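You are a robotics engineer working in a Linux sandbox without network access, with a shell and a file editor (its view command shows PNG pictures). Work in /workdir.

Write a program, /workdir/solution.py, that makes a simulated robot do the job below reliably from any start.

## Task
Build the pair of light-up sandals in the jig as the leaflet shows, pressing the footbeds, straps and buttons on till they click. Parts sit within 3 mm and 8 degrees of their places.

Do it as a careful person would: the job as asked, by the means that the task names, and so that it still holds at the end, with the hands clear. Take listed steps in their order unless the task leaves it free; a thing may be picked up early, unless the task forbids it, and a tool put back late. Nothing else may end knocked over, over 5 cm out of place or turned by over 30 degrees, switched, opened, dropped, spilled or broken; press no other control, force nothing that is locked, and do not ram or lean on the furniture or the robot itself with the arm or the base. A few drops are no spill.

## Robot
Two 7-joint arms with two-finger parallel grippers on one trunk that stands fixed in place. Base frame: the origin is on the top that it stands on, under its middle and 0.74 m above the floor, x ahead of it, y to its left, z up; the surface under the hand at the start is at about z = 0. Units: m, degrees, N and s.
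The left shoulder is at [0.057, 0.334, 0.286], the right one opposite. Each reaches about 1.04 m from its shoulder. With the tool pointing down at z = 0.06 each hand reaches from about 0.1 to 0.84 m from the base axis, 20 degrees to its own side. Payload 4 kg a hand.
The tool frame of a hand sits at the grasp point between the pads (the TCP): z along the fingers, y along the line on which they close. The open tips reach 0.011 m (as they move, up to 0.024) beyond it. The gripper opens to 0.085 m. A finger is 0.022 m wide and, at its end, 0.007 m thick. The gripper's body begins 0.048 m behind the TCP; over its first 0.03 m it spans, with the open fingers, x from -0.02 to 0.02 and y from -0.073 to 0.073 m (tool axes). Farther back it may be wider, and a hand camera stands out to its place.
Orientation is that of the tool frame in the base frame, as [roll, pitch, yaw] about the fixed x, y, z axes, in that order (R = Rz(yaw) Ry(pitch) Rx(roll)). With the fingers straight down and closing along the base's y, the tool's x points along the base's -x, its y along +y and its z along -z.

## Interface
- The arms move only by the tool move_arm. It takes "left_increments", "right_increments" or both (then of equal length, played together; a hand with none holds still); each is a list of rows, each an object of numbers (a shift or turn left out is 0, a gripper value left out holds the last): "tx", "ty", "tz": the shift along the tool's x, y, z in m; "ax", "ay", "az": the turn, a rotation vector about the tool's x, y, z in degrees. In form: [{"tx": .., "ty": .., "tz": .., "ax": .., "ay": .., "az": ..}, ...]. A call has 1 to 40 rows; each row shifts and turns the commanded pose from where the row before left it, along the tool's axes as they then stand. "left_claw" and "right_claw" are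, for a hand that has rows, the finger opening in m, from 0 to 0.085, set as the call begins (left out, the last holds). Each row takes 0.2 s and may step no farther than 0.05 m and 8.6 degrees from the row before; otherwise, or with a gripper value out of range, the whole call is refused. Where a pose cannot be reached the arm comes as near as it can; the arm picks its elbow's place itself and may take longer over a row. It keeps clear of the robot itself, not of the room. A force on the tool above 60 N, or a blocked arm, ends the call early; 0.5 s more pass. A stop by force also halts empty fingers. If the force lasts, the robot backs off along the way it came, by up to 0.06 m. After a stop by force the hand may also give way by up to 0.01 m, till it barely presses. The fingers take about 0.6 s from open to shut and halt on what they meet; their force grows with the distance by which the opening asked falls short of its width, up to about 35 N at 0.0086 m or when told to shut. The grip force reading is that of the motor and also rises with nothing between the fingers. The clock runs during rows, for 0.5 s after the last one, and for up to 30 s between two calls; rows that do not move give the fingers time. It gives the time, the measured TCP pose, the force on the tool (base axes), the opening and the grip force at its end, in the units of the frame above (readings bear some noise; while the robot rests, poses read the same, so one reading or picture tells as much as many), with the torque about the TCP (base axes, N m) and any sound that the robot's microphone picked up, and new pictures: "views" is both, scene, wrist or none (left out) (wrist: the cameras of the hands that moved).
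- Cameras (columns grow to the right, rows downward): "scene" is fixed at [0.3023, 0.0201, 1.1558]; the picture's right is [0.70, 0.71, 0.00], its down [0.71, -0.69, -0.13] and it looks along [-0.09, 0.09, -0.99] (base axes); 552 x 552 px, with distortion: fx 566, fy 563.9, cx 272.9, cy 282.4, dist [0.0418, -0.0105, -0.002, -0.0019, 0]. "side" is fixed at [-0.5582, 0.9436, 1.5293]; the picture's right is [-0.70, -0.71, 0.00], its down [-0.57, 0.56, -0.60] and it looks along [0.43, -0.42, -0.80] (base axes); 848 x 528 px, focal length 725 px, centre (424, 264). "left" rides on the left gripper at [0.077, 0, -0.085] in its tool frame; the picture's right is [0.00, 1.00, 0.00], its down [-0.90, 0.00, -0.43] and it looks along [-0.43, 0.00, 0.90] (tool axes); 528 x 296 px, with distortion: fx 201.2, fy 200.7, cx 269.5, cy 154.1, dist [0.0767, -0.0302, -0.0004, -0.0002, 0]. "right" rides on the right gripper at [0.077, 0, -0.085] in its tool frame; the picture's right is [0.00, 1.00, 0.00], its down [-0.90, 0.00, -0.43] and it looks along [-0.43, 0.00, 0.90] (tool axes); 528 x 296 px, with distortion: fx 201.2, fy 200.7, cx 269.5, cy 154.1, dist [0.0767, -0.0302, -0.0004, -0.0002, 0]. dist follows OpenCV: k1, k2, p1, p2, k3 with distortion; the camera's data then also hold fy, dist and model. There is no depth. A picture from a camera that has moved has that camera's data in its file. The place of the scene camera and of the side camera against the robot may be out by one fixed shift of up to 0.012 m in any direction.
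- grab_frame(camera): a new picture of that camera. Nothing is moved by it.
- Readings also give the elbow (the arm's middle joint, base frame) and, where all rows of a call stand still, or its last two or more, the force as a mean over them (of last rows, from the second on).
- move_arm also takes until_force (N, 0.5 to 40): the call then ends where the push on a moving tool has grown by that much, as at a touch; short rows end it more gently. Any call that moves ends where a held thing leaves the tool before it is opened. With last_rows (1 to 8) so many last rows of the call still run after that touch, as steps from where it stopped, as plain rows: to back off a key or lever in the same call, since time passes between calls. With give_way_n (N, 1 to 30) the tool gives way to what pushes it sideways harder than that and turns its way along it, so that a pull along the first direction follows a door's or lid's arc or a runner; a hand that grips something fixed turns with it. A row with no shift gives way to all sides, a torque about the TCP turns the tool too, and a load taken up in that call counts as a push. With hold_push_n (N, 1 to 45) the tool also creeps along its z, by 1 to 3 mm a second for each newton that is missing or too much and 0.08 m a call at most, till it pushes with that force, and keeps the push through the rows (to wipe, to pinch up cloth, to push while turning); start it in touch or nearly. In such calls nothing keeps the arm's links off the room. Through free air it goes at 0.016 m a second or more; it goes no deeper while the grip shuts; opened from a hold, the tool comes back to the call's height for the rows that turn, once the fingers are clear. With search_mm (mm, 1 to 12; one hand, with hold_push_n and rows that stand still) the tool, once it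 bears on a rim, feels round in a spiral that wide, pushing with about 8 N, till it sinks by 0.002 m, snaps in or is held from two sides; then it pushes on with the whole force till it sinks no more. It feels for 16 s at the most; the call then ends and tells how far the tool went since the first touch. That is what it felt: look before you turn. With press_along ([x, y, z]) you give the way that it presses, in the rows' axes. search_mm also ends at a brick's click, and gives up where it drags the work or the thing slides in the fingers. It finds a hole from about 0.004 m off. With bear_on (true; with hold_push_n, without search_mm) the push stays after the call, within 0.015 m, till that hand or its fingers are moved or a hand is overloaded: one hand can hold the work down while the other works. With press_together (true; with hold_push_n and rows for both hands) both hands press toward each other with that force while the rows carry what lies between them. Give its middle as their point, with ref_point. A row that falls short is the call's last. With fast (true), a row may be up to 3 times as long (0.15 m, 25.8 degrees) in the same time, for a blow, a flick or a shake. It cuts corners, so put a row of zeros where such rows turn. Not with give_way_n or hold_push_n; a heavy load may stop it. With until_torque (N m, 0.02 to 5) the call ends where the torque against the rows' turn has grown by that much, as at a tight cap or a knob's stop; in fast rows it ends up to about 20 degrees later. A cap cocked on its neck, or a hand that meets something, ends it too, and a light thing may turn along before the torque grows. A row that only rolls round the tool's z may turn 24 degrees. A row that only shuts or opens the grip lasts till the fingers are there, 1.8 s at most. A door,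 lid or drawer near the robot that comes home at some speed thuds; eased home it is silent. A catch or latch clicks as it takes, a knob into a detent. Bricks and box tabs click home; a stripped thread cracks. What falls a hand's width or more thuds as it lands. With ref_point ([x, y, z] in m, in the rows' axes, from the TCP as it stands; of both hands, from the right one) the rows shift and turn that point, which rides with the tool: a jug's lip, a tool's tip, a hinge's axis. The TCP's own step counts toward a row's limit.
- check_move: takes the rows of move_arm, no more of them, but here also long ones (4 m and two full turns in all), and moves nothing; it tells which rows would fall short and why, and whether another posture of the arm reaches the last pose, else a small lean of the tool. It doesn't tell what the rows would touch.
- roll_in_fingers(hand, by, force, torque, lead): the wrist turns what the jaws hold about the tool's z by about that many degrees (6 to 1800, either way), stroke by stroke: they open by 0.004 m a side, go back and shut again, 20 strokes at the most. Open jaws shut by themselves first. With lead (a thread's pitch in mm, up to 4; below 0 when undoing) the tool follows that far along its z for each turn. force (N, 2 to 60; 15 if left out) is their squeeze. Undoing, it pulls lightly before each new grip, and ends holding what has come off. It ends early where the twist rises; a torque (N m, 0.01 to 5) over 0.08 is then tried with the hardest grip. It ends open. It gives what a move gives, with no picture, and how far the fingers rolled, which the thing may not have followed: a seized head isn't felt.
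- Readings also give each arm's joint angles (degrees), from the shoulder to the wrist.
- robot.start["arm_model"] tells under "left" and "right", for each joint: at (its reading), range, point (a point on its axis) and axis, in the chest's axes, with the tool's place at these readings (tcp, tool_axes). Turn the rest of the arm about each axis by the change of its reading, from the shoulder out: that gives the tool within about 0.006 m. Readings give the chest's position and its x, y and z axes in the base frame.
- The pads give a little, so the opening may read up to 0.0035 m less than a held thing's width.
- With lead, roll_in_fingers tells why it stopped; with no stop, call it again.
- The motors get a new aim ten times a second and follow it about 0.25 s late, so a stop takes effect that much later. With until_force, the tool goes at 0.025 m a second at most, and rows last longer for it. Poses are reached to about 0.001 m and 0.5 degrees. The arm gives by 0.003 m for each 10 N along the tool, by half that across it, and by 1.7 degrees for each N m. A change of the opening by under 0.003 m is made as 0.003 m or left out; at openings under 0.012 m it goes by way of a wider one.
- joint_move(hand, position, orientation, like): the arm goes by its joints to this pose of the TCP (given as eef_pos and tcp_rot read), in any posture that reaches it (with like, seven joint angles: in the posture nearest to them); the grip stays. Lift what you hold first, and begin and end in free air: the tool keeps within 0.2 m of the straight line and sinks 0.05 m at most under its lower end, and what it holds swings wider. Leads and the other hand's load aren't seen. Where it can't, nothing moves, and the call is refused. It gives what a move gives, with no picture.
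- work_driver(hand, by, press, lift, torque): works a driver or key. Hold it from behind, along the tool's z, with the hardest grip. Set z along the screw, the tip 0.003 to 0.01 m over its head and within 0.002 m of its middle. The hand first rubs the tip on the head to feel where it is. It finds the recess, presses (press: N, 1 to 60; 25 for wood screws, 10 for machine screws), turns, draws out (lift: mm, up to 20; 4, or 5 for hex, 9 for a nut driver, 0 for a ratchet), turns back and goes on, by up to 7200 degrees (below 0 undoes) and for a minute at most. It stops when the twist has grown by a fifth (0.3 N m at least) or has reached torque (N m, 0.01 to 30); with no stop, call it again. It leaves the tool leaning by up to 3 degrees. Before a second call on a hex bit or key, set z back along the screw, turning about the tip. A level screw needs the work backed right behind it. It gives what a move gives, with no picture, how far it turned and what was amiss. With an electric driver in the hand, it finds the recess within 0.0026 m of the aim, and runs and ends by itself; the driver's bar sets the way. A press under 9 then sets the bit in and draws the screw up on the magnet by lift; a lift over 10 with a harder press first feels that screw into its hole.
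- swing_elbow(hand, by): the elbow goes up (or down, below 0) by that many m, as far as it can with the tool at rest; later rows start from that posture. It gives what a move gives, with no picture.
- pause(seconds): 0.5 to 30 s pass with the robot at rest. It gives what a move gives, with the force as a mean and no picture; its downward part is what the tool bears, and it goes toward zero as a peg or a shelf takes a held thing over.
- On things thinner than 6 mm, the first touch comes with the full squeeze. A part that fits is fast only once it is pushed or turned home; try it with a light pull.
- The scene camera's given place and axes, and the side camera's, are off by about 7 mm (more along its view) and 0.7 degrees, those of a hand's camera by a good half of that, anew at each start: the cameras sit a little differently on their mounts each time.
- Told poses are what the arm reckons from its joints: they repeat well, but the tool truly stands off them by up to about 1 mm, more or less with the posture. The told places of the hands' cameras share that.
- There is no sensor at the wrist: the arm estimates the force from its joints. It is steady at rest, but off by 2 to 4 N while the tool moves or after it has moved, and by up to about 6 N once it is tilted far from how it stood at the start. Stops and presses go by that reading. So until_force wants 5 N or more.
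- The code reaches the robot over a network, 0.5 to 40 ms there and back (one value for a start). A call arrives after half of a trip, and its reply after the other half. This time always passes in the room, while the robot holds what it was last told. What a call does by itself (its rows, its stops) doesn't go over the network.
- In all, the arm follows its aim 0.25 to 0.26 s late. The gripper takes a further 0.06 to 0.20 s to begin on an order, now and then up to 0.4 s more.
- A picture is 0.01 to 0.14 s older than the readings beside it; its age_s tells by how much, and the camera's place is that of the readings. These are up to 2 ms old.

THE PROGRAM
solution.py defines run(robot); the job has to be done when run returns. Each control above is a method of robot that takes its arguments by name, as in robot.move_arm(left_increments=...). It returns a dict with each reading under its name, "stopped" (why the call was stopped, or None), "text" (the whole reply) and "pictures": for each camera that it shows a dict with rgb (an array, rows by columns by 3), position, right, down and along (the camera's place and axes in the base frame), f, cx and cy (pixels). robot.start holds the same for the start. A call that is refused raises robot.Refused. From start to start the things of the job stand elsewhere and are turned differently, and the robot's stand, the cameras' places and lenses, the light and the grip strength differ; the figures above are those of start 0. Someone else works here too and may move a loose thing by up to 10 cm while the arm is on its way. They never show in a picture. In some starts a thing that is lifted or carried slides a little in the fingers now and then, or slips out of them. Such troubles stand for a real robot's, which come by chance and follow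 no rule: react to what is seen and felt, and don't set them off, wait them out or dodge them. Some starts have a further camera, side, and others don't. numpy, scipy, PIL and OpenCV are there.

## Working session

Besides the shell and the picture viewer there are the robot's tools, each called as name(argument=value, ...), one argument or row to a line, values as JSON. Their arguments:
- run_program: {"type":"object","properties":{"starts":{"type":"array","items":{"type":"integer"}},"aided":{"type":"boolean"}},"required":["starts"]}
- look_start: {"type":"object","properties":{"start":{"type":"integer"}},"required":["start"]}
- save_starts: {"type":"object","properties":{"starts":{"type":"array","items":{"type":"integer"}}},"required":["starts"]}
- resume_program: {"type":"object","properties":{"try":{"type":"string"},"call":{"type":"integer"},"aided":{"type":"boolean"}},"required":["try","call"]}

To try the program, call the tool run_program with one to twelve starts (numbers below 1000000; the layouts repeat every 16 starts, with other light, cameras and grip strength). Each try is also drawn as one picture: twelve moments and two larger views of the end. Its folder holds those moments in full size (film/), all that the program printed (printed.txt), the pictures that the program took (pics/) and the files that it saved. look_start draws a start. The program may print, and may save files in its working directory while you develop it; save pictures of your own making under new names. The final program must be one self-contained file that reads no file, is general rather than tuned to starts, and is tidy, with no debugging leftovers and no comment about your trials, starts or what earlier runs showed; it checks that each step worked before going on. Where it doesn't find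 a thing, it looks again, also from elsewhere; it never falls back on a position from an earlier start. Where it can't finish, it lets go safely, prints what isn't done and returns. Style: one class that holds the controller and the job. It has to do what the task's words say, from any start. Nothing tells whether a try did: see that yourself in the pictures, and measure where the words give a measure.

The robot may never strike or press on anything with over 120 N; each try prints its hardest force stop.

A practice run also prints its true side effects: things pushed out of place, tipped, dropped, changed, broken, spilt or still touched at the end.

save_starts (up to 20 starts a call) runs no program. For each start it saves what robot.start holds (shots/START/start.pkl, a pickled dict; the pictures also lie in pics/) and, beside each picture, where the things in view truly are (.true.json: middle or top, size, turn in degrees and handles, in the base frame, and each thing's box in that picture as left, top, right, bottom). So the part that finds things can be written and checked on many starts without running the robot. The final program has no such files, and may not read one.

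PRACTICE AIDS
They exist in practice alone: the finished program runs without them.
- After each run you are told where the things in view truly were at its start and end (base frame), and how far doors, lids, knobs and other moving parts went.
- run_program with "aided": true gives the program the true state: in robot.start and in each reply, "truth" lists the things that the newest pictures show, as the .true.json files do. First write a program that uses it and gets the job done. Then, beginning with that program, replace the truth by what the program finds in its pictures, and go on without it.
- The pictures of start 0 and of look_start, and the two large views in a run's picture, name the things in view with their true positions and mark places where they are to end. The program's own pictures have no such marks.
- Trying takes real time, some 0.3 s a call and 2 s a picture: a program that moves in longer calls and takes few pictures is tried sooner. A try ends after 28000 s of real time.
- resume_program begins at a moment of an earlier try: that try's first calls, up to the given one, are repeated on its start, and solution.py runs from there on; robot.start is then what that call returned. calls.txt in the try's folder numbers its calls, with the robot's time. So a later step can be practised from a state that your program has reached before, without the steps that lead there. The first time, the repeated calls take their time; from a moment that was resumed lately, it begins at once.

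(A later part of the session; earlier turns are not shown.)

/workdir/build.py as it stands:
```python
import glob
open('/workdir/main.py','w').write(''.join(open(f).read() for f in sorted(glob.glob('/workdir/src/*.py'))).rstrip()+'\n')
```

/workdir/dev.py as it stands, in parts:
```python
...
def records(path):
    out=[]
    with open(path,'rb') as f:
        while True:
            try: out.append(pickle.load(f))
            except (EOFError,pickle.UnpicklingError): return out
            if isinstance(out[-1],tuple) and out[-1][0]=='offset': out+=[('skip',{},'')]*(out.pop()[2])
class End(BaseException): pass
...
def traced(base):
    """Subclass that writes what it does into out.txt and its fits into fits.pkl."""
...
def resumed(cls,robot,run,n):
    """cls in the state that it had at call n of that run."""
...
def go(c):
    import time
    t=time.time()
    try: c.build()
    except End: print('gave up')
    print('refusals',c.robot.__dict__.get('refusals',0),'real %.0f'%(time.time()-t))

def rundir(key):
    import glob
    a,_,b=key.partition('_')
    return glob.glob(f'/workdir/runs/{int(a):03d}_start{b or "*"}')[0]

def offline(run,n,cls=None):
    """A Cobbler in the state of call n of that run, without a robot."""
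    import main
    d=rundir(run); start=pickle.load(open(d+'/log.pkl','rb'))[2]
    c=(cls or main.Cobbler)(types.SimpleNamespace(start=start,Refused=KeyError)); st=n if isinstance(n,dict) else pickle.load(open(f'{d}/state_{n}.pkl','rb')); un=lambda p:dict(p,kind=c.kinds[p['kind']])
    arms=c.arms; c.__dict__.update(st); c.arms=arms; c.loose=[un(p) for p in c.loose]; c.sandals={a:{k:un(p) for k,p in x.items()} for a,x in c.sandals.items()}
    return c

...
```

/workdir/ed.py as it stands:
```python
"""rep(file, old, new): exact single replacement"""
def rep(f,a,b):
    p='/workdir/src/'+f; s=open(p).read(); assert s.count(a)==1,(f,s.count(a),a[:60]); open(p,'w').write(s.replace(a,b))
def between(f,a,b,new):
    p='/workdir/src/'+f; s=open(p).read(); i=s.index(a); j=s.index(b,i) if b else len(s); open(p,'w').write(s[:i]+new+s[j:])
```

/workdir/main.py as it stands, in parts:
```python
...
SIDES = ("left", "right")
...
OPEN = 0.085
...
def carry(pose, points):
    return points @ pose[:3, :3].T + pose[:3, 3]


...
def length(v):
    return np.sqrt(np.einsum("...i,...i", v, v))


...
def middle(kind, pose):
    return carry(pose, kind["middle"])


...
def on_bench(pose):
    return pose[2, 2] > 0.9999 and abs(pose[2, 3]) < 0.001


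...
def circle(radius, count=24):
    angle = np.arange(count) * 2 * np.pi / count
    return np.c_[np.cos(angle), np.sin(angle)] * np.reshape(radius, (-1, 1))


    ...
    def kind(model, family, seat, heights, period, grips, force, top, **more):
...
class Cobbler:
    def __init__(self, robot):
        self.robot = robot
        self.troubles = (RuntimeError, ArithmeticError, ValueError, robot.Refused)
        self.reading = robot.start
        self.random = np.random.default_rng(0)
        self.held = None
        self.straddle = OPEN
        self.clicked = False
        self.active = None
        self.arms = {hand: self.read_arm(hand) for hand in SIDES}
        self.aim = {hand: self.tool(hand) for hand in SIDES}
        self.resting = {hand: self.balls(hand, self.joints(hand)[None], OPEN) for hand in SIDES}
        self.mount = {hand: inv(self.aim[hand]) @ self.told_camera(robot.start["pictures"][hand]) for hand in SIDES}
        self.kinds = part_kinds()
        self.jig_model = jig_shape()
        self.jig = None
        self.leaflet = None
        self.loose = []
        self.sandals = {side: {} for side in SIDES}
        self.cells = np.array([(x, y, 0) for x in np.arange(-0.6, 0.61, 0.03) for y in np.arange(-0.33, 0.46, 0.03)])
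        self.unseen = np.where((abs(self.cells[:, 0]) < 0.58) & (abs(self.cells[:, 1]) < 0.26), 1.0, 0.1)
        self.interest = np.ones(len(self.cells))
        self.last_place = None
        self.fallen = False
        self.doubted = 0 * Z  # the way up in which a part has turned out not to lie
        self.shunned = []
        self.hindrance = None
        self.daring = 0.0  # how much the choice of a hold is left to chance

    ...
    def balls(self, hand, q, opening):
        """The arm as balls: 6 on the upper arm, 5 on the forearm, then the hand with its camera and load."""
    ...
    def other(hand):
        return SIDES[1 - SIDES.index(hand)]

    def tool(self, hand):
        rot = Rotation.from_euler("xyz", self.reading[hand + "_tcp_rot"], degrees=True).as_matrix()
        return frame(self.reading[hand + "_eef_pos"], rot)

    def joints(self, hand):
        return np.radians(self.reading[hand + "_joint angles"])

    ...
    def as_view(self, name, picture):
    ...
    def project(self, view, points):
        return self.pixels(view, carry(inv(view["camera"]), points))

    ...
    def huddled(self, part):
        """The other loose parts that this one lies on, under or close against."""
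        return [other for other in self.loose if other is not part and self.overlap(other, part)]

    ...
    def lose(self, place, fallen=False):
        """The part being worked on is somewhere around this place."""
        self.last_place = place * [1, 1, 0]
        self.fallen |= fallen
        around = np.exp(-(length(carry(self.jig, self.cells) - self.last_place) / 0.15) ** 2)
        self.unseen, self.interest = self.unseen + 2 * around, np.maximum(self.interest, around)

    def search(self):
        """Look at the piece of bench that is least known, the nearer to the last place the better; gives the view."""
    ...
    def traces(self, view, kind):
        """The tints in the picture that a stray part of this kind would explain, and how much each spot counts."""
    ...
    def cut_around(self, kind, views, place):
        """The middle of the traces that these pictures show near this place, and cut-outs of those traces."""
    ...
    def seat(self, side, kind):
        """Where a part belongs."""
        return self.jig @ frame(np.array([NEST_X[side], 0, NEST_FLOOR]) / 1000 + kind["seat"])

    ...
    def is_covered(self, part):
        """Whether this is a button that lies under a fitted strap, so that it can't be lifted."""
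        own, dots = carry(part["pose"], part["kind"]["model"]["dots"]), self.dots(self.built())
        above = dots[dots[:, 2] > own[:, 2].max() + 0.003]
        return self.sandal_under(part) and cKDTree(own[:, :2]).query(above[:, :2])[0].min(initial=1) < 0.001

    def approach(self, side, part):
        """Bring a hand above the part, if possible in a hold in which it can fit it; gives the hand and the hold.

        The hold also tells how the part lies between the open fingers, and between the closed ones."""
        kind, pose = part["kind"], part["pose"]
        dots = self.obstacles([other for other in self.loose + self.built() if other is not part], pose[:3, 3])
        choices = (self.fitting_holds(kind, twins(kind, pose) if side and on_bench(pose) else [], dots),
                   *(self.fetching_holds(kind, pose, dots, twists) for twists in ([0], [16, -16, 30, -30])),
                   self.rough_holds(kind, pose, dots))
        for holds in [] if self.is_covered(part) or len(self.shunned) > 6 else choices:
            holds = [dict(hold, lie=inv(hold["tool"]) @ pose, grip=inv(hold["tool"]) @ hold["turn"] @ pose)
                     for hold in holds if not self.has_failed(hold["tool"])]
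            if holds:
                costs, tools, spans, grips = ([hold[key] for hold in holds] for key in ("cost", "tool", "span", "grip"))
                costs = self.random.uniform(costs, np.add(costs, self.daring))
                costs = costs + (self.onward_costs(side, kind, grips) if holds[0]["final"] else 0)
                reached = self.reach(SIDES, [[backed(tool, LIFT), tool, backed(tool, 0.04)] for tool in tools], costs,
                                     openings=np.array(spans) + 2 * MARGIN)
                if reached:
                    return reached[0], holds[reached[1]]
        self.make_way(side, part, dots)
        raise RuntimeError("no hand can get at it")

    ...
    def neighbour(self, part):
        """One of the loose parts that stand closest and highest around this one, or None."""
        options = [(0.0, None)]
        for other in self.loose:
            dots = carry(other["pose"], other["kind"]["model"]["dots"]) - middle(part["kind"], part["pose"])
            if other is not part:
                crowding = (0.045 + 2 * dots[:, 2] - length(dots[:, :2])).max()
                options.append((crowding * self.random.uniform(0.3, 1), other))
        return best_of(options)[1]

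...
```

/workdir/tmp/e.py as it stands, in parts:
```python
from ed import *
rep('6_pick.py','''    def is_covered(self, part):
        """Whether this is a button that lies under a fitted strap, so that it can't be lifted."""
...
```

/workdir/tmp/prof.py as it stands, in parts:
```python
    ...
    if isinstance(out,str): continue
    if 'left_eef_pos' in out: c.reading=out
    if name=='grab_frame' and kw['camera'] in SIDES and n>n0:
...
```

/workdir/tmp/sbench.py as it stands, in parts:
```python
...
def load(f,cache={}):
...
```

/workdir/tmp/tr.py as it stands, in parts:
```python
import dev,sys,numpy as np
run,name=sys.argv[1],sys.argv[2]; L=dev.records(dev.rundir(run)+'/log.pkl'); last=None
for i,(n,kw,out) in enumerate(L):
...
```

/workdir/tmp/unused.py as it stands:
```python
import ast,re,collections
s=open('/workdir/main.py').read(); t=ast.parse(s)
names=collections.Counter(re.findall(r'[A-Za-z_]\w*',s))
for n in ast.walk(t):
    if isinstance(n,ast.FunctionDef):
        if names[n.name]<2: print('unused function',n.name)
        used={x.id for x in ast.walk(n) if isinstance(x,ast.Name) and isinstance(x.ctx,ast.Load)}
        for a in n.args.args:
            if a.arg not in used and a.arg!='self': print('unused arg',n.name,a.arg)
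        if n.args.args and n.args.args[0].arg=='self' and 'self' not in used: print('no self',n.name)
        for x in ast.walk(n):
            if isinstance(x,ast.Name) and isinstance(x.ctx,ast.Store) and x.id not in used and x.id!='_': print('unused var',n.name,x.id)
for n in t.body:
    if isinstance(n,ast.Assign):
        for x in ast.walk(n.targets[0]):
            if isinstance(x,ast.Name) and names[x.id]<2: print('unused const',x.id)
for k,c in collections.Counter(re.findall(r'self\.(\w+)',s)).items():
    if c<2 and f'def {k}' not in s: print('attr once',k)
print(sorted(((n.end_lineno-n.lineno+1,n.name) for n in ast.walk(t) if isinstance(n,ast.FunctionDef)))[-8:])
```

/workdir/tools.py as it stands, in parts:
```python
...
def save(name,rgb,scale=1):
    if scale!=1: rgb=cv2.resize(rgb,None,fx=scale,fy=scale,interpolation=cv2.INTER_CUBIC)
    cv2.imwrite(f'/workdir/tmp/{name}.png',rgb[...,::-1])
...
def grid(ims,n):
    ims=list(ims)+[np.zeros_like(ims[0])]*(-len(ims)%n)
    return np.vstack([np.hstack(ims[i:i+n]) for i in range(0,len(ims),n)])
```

```bash
cd /workdir; cat > tmp/st43.py <<'E'
import sys,pickle,dev,numpy as np,cv2,tools,main
from main import *
ims=[]
for run,n in [a.split(':') for a in sys.argv[1:]]:
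    d=dev.rundir(run); S=pickle.load(open(f'{d}/study_{n}.pkl','rb')); c=dev.offline(run,S['st']); L=dev.records(d+'/log.pkl'); kind=c.kinds[S['kind']]
    views=[]
    for k in S['views']:
        j=k
        while 'left_eef_pos' not in L[j][2]: j-=1
        c.reading=L[j][2]; views.append(c.as_view(L[k][1]['camera'],L[k][2]['pictures'][L[k][1]['camera']]))
    centre,cuts=c.cut_around(kind,views,S['place']); print(run,n,'place',S['place']*1e3,'centre',centre*1e3,len(cuts),'guesses',[g[:3,3]*1e3 for g in S['guesses']])
    for v in views:
        tint,w=c.traces(v,kind); im=v['rgb'].copy(); m=length(tint)>0
        im[m]=(255,0,255); im[w==0]//=2
        for p,col in ((S['place'],(0,255,0)),(centre,(255,255,0))): cv2.circle(im,tuple(int(x) for x in c.project(v,p)),4,col,1)
        ims.append(im)
tools.save('a',tools.grid(ims,4))
E
./py tmp/st43.py 43_268:129 43_268:156 43_264:163 43_264:131 43_240:88
```

```text
43_268 129 place [426.19  12.8   12.  ] centre [378.19  12.8   63.  ] 4 guesses [array([428.5 ,  13.07,  -0.  ]), array([427.87,  13.45,  -0.  ]), array([425.16,  14.  ,   0.  ]), array([426.4,  10.9,  -0. ])]
43_268 156 place [421.14   4.98  12.  ] centre [373.14  -1.02  15.  ] 4 guesses [array([426.89,  13.3 ,  -0.  ]), array([427.25,  12.03,  -0.  ]), array([423.59,  10.31,  -0.  ]), array([428.09,   9.53,  -0.  ])]
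43_264 163 place [394.69 257.72  12.  ] centre [361.69 251.72   3.  ] 4 guesses [array([353.82, 257.38,  -0.  ])]
43_264 131 place [359.06 267.34  12.  ] centre [368.06 252.34   3.  ] 4 guesses [array([107.61, 336.83,  -0.  ])]
43_240 88 place [313.87 170.31  12.  ] centre [358.87 170.31   6.  ] 4 guesses [array([105.92, 315.52,   0.  ])]
[ WARN:0@9.439] global loadsave.cpp:1063 imwrite_ Unsupported depth image for selected encoder is fallbacked to CV_8U.
```

View /workdir/tmp/a.png

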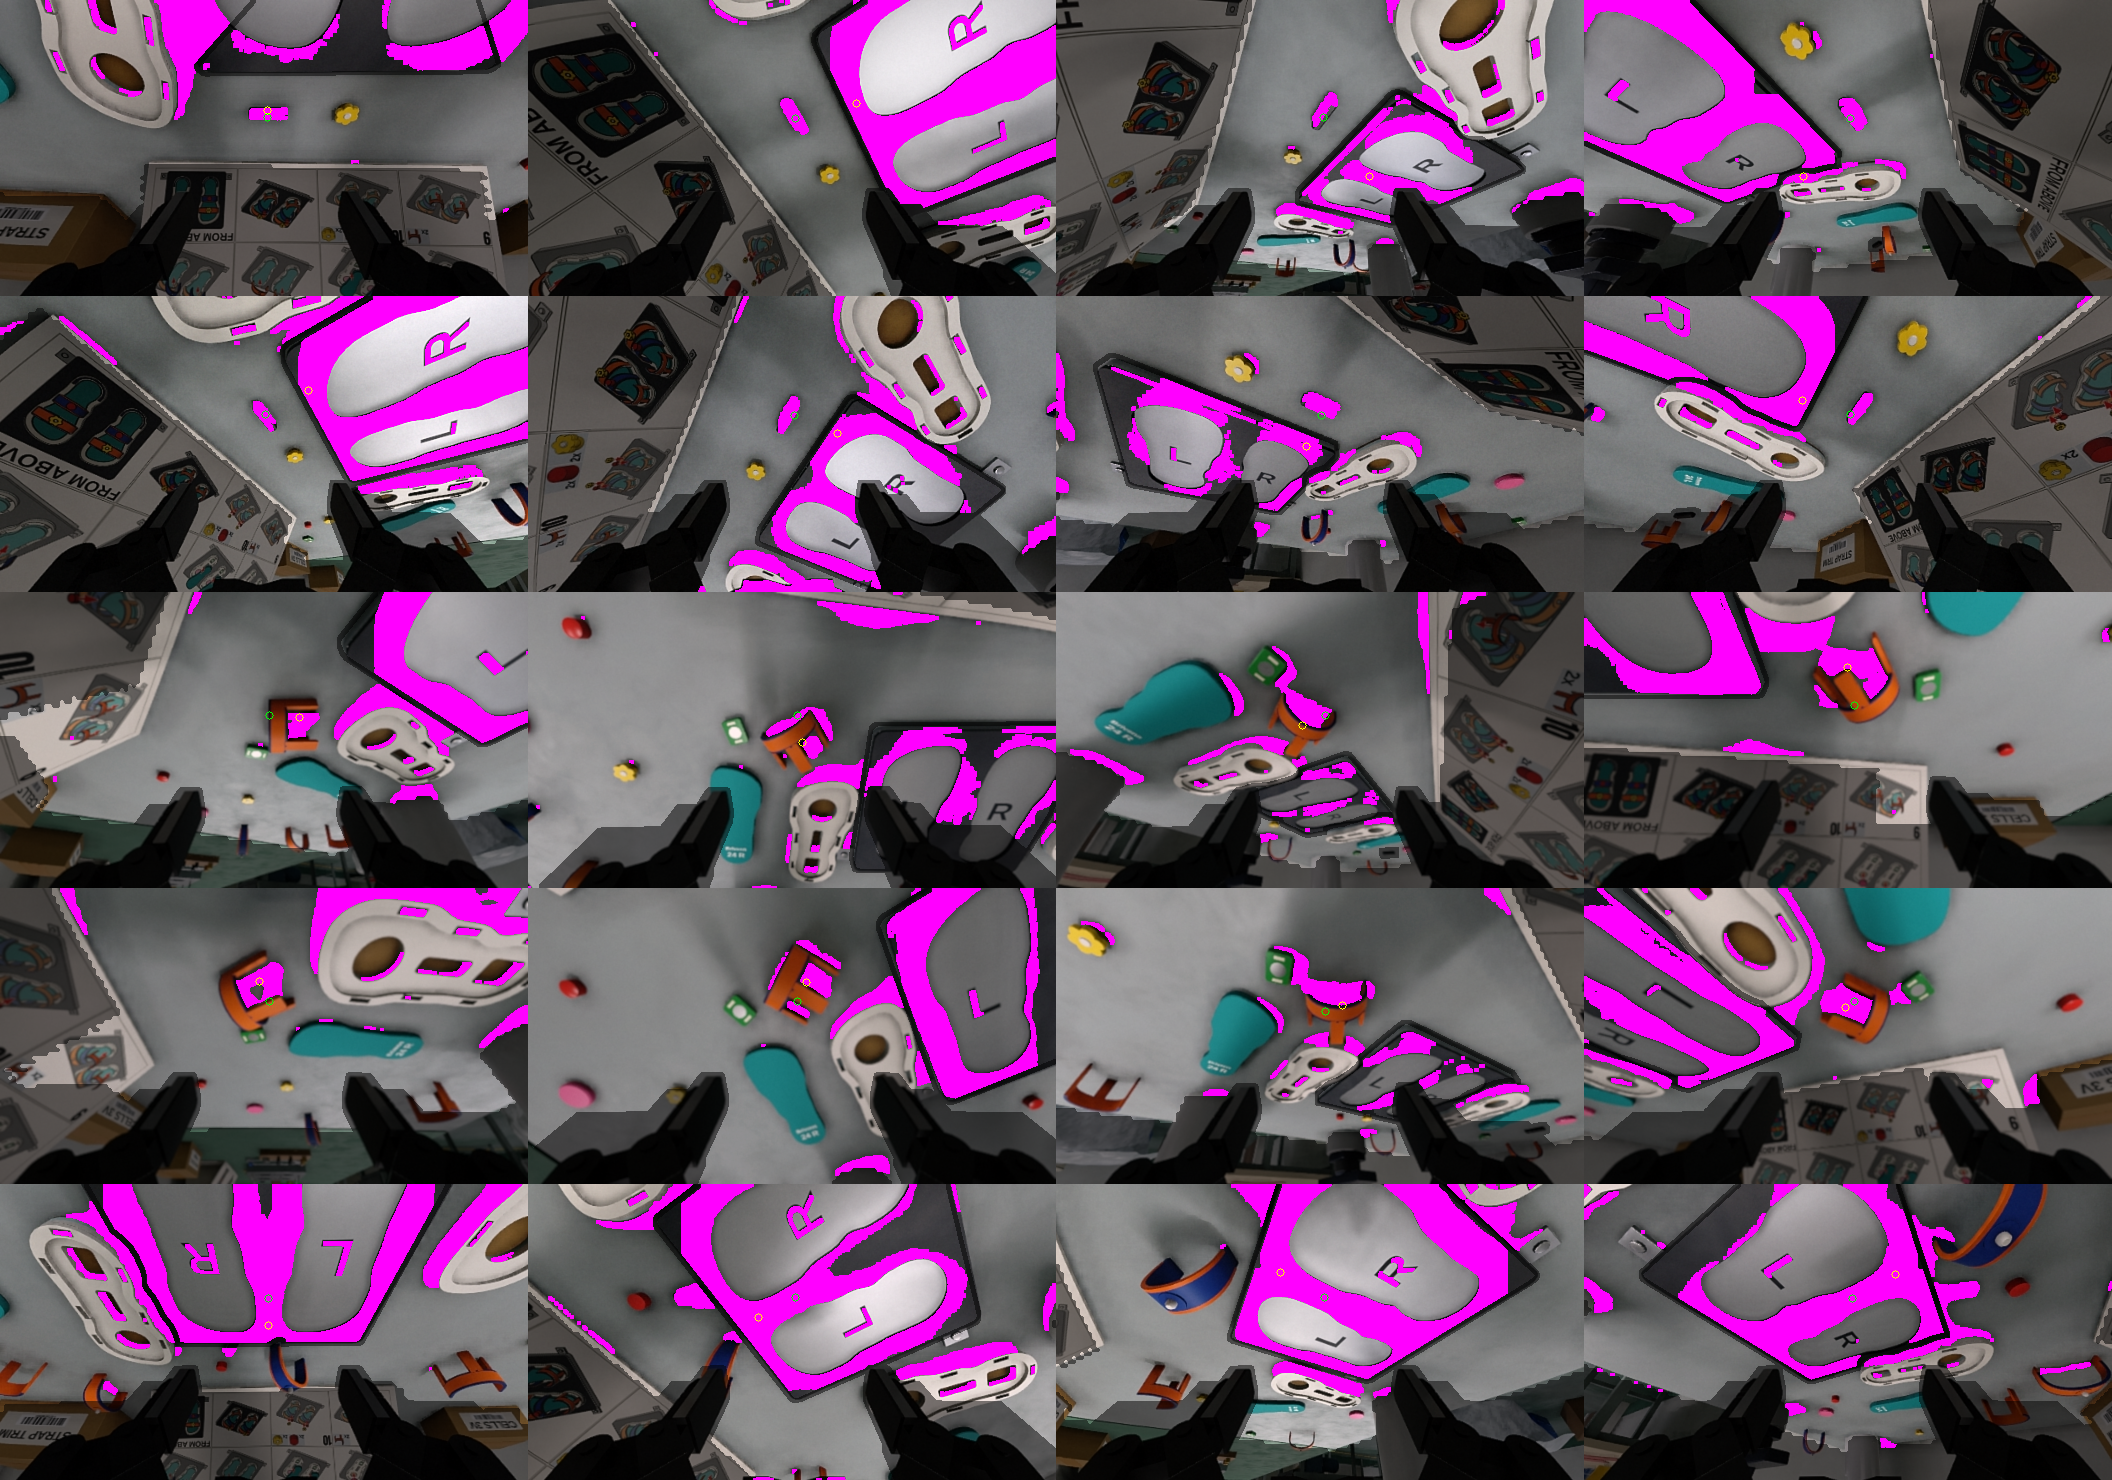

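```bash
cd /workdir; python3 - <<'E'
from ed import *
rep('6_pick.py','''        for holds in [] if self.is_covered(part) or len(self.shunned) > 6 else choices:
''','''        hemmed_in = side and on_bench(pose) and self.huddled(part) and not self.daring
        for holds in [] if hemmed_in or self.is_covered(part) or len(self.shunned) > 6 else choices:
''')
rep('6_pick.py','''        for other in self.loose:
            dots = carry(other["pose"], other["kind"]["model"]["dots"]) - middle(part["kind"], part["pose"])
''','''        for other in not self.daring and self.huddled(part) or self.loose:
            dots = carry(other["pose"], other["kind"]["model"]["dots"]) - middle(part["kind"], part["pose"])
''')
E
python3 build.py; awk 'length>120' src/*.py; sed -n '/def neighbour/,/return best_of/p' main.py
cat > wrap_r240.py <<'E'
import sys,os,re,pickle; sys.path.insert(0,'/workdir')
from main import *
import dev
class C(dev.traced(Cobbler)):
    patience=8
    def install(s,side,kind):
        super().install(side,kind); print('fitted',side,kind['name'],s.robot.n,s.reading['time']); raise dev.End()
def run(robot):
    c=dev.resumed(C,robot,'43_240',32)
    c.reading=c.robot.pause(seconds=0.5); c.aim={h:c.tool(h) for h in SIDES}; c.active='right'
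    c.resting={h:c.balls(h,c.joints(h)[None],OPEN) for h in SIDES}
    for side,names in (('left',['left outsole','light module','arch shank']),('right',['right outsole','light module'])):
        for n in names: c.sandals[side][n]=dict(kind=c.kinds[n],pose=c.seat(side,c.kinds[n]))
    c.loose=[p for p in c.loose if not re.search('outsole|module|shank',p['kind']['name'])]
    c.lose(c.tool('right')[:3,3],fallen=True)
    dev.go(c)
E
ls runs/043_start240/state_*; cp wrap_r240.py solution.py
```

```text
    def neighbour(self, part):
        """One of the loose parts that stand closest and highest around this one, or None."""
        options = [(0.0, None)]
        for other in not self.daring and self.huddled(part) or self.loose:
            dots = carry(other["pose"], other["kind"]["model"]["dots"]) - middle(part["kind"], part["pose"])
            if other is not part:
                crowding = (0.045 + 2 * dots[:, 2] - length(dots[:, :2])).max()
                options.append((crowding * self.random.uniform(0.3, 1), other))
        return best_of(options)[1]
runs/043_start240/state_32.pkl
```

resume_program(
  try="042_start240",
  call=309,
  aided=true,
)

```text
start 240: the program ran to its end; ended at 684 s after 64 calls; force stops 0; side effects: none; picture: runs/044_start240/film.png
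truly, at the start (base frame, m): left outsole middle [0.219, 0.353, 0.009], turned -96.0 degrees; light module middle [0.244, 0.709, 0.004], turned -136.0 degrees; arch shank middle [0.336, 0.633, 0.004], turned -110.0 degrees; ball cushion middle [0.079, 0.432, 0.004], turned -171.0 degrees; right outsole middle [0.334, 0.018, 0.009], turned -98.0 degrees; light module middle [0.378, -0.252, 0.004], turned -174.0 degrees; arch shank middle [0.331, -0.254, 0.004], turned -91.0 degrees; ball cushion middle [0.098, -0.084, 0.004], turned 46.0 degrees; left footbed middle [0.271, -0.118, 0.005], turned -94.0 degrees; toe strap middle [0.116, 0.641, 0.025], turned -154.0 degrees; flower button middle [0.387, 0.501, 0.005], turned -124.0 degrees; instep strap middle [0.418, 0.196, 0.03], turned -137.0 degrees; round button middle [0.449, 0.099, 0.005], turned -141.0 degrees; heel strap middle [0.432, 0.434, 0.023], turned -68.0 degrees; right footbed middle [0.268, 0.486, 0.005], turned -61.0 degrees; toe strap middle [0.509, -0.094, 0.025], turned 177.0 degrees
truly, at the end (base frame, m): left outsole middle [0.277, 0.223, 0.019], turned -90.0 degrees; light module middle [0.221, 0.223, 0.019], turned 90.0 degrees; arch shank middle [0.266, 0.223, 0.019], turned 89.0 degrees; ball cushion middle [0.079, 0.432, 0.004], turned -171.0 degrees; right outsole middle [0.276, 0.117, 0.019], turned -90.0 degrees; light module middle [0.22, 0.117, 0.019], turned -90.0 degrees; arch shank middle [0.265, 0.116, 0.019], turned -90.0 degrees; ball cushion middle [0.098, -0.084, 0.004], turned 46.0 degrees; left footbed middle [0.271, -0.118, 0.005], turned -94.0 degrees; toe strap middle [0.116, 0.641, 0.025], turned -154.0 degrees; flower button middle [0.387, 0.501, 0.005],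 turned -124.0 degrees; instep strap middle [0.418, 0.196, 0.03], turned -137.0 degrees; round button middle [0.449, 0.099, 0.005], turned -141.0 degrees; heel strap middle [0.432, 0.434, 0.023], turned -68.0 degrees; right footbed middle [0.268, 0.486, 0.005], turned -61.0 degrees; toe strap middle [0.509, -0.094, 0.025], turned 177.0 degrees
[598 s] #47 arch shank for the right sandal: no hand can get at it
fitted right arch shank 96 683.9
gave up
refusals 0 real 89
```

```bash
cd /workdir; grep -E "STUDY|> pick|NOTE|DRAG|> set_aside|> place|fit look" runs/044_start240/out.txt | cut -c1-150; python3 - <<'E'
from ed import *
rep('6_pick.py','''        options = [(0.0, None)]
        for other in not self.daring and self.huddled(part) or self.loose:
''','''        options, closest = [(0.0, None)], [] if self.daring else self.huddled(part)
        for other in closest or self.loose:
''')
E
python3 build.py; awk 'length>120' src/*.py; python3 tmp/unused.py; python3 -m py_compile main.py && cp main.py main_045.py && cp main.py solution.py; diff main_042.py solution.py
```

```text
  47  598.5 r  28    STUDY [38, 41, 44, 47] [ 403. -197.   12.] 0.80 [ 406. -195.    3.] up [0. 0. 1.] yaw 99
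  47  598.5 r  28    > pick [ 405.57 -195.34] 99 worth 1.00
  47  598.5 r  28    NOTE arch shank for the right sandal: no hand can get at it
  48  607.3 r  31    > pick [ 432.29 -177.53] 36 worth 0.58
  52  615.9 r  36      fit look_closely q0.91 d [ 0.04 -1.26  0.  ] [ 0.   -0.   -0.21] at [ 433.06 -178.52   -0.  ] 36.0
  58  625.5 r  42    > set_aside 
  65  639.9 r  56    > pick [ 405.57 -195.34] 99 worth 1.00
  70  652.3 r  63      fit look_closely q0.53 d [ 0.45  0.63 -0.  ] [-0.   -0.   -6.37] at [ 405.14 -197.62   -0.  ] 89.0
  77  661.4 r  68    > place 
unused function run
unused function __init__
[(28, '__init__'), (30, 'install'), (30, 'tip_out'), (35, 'fetching_holds'), (35, 'match'), (36, 'outline'), (40, 'route'), (54, 'part_kinds')]
1220a1221,1224
>     def huddled(self, part):
>         """The other loose parts that this one lies on, under or close against."""
>         return [other for other in self.loose if other is not part and self.overlap(other, part)]
> 
1573c1577,1578
<         for holds in [] if self.is_covered(part) or len(self.shunned) > 6 else choices:
---
>         hemmed_in = side and on_bench(pose) and self.huddled(part) and not self.daring
>         for holds in [] if hemmed_in or self.is_covered(part) or len(self.shunned) > 6 else choices:
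1664,1665c1669,1670
<         options = [(0.0, None)]
<         for other in self.loose:
---
>         options, closest = [(0.0, None)], [] if self.daring else self.huddled(part)
>         for other in closest or self.loose:
1683c1688
<         if quality < 0.6 or any(self.overlap(other, part) for other in self.loose):
---
>         if quality < 0.6 or self.huddled(part):
1694,1695c1699,1700
<             seen = self.look_again(hand, part) if on_bench(part["pose"]) else part
<             if seen is None and any(self.overlap(other, part) for other in self.loose):
---
>             seen = self.look_again(hand, part) if on_bench(part["pose"]) and not self.huddled(part) else part
>             if seen is None and self.huddled(part):
1714c1719
<                                  (5, 3, 2) if sure else (8, 5, 3, 2))
---
>                                  (5, 3, 2) if sure else (8, 5, 3, 2), others=self.bodies(self.huddled(part)))
```

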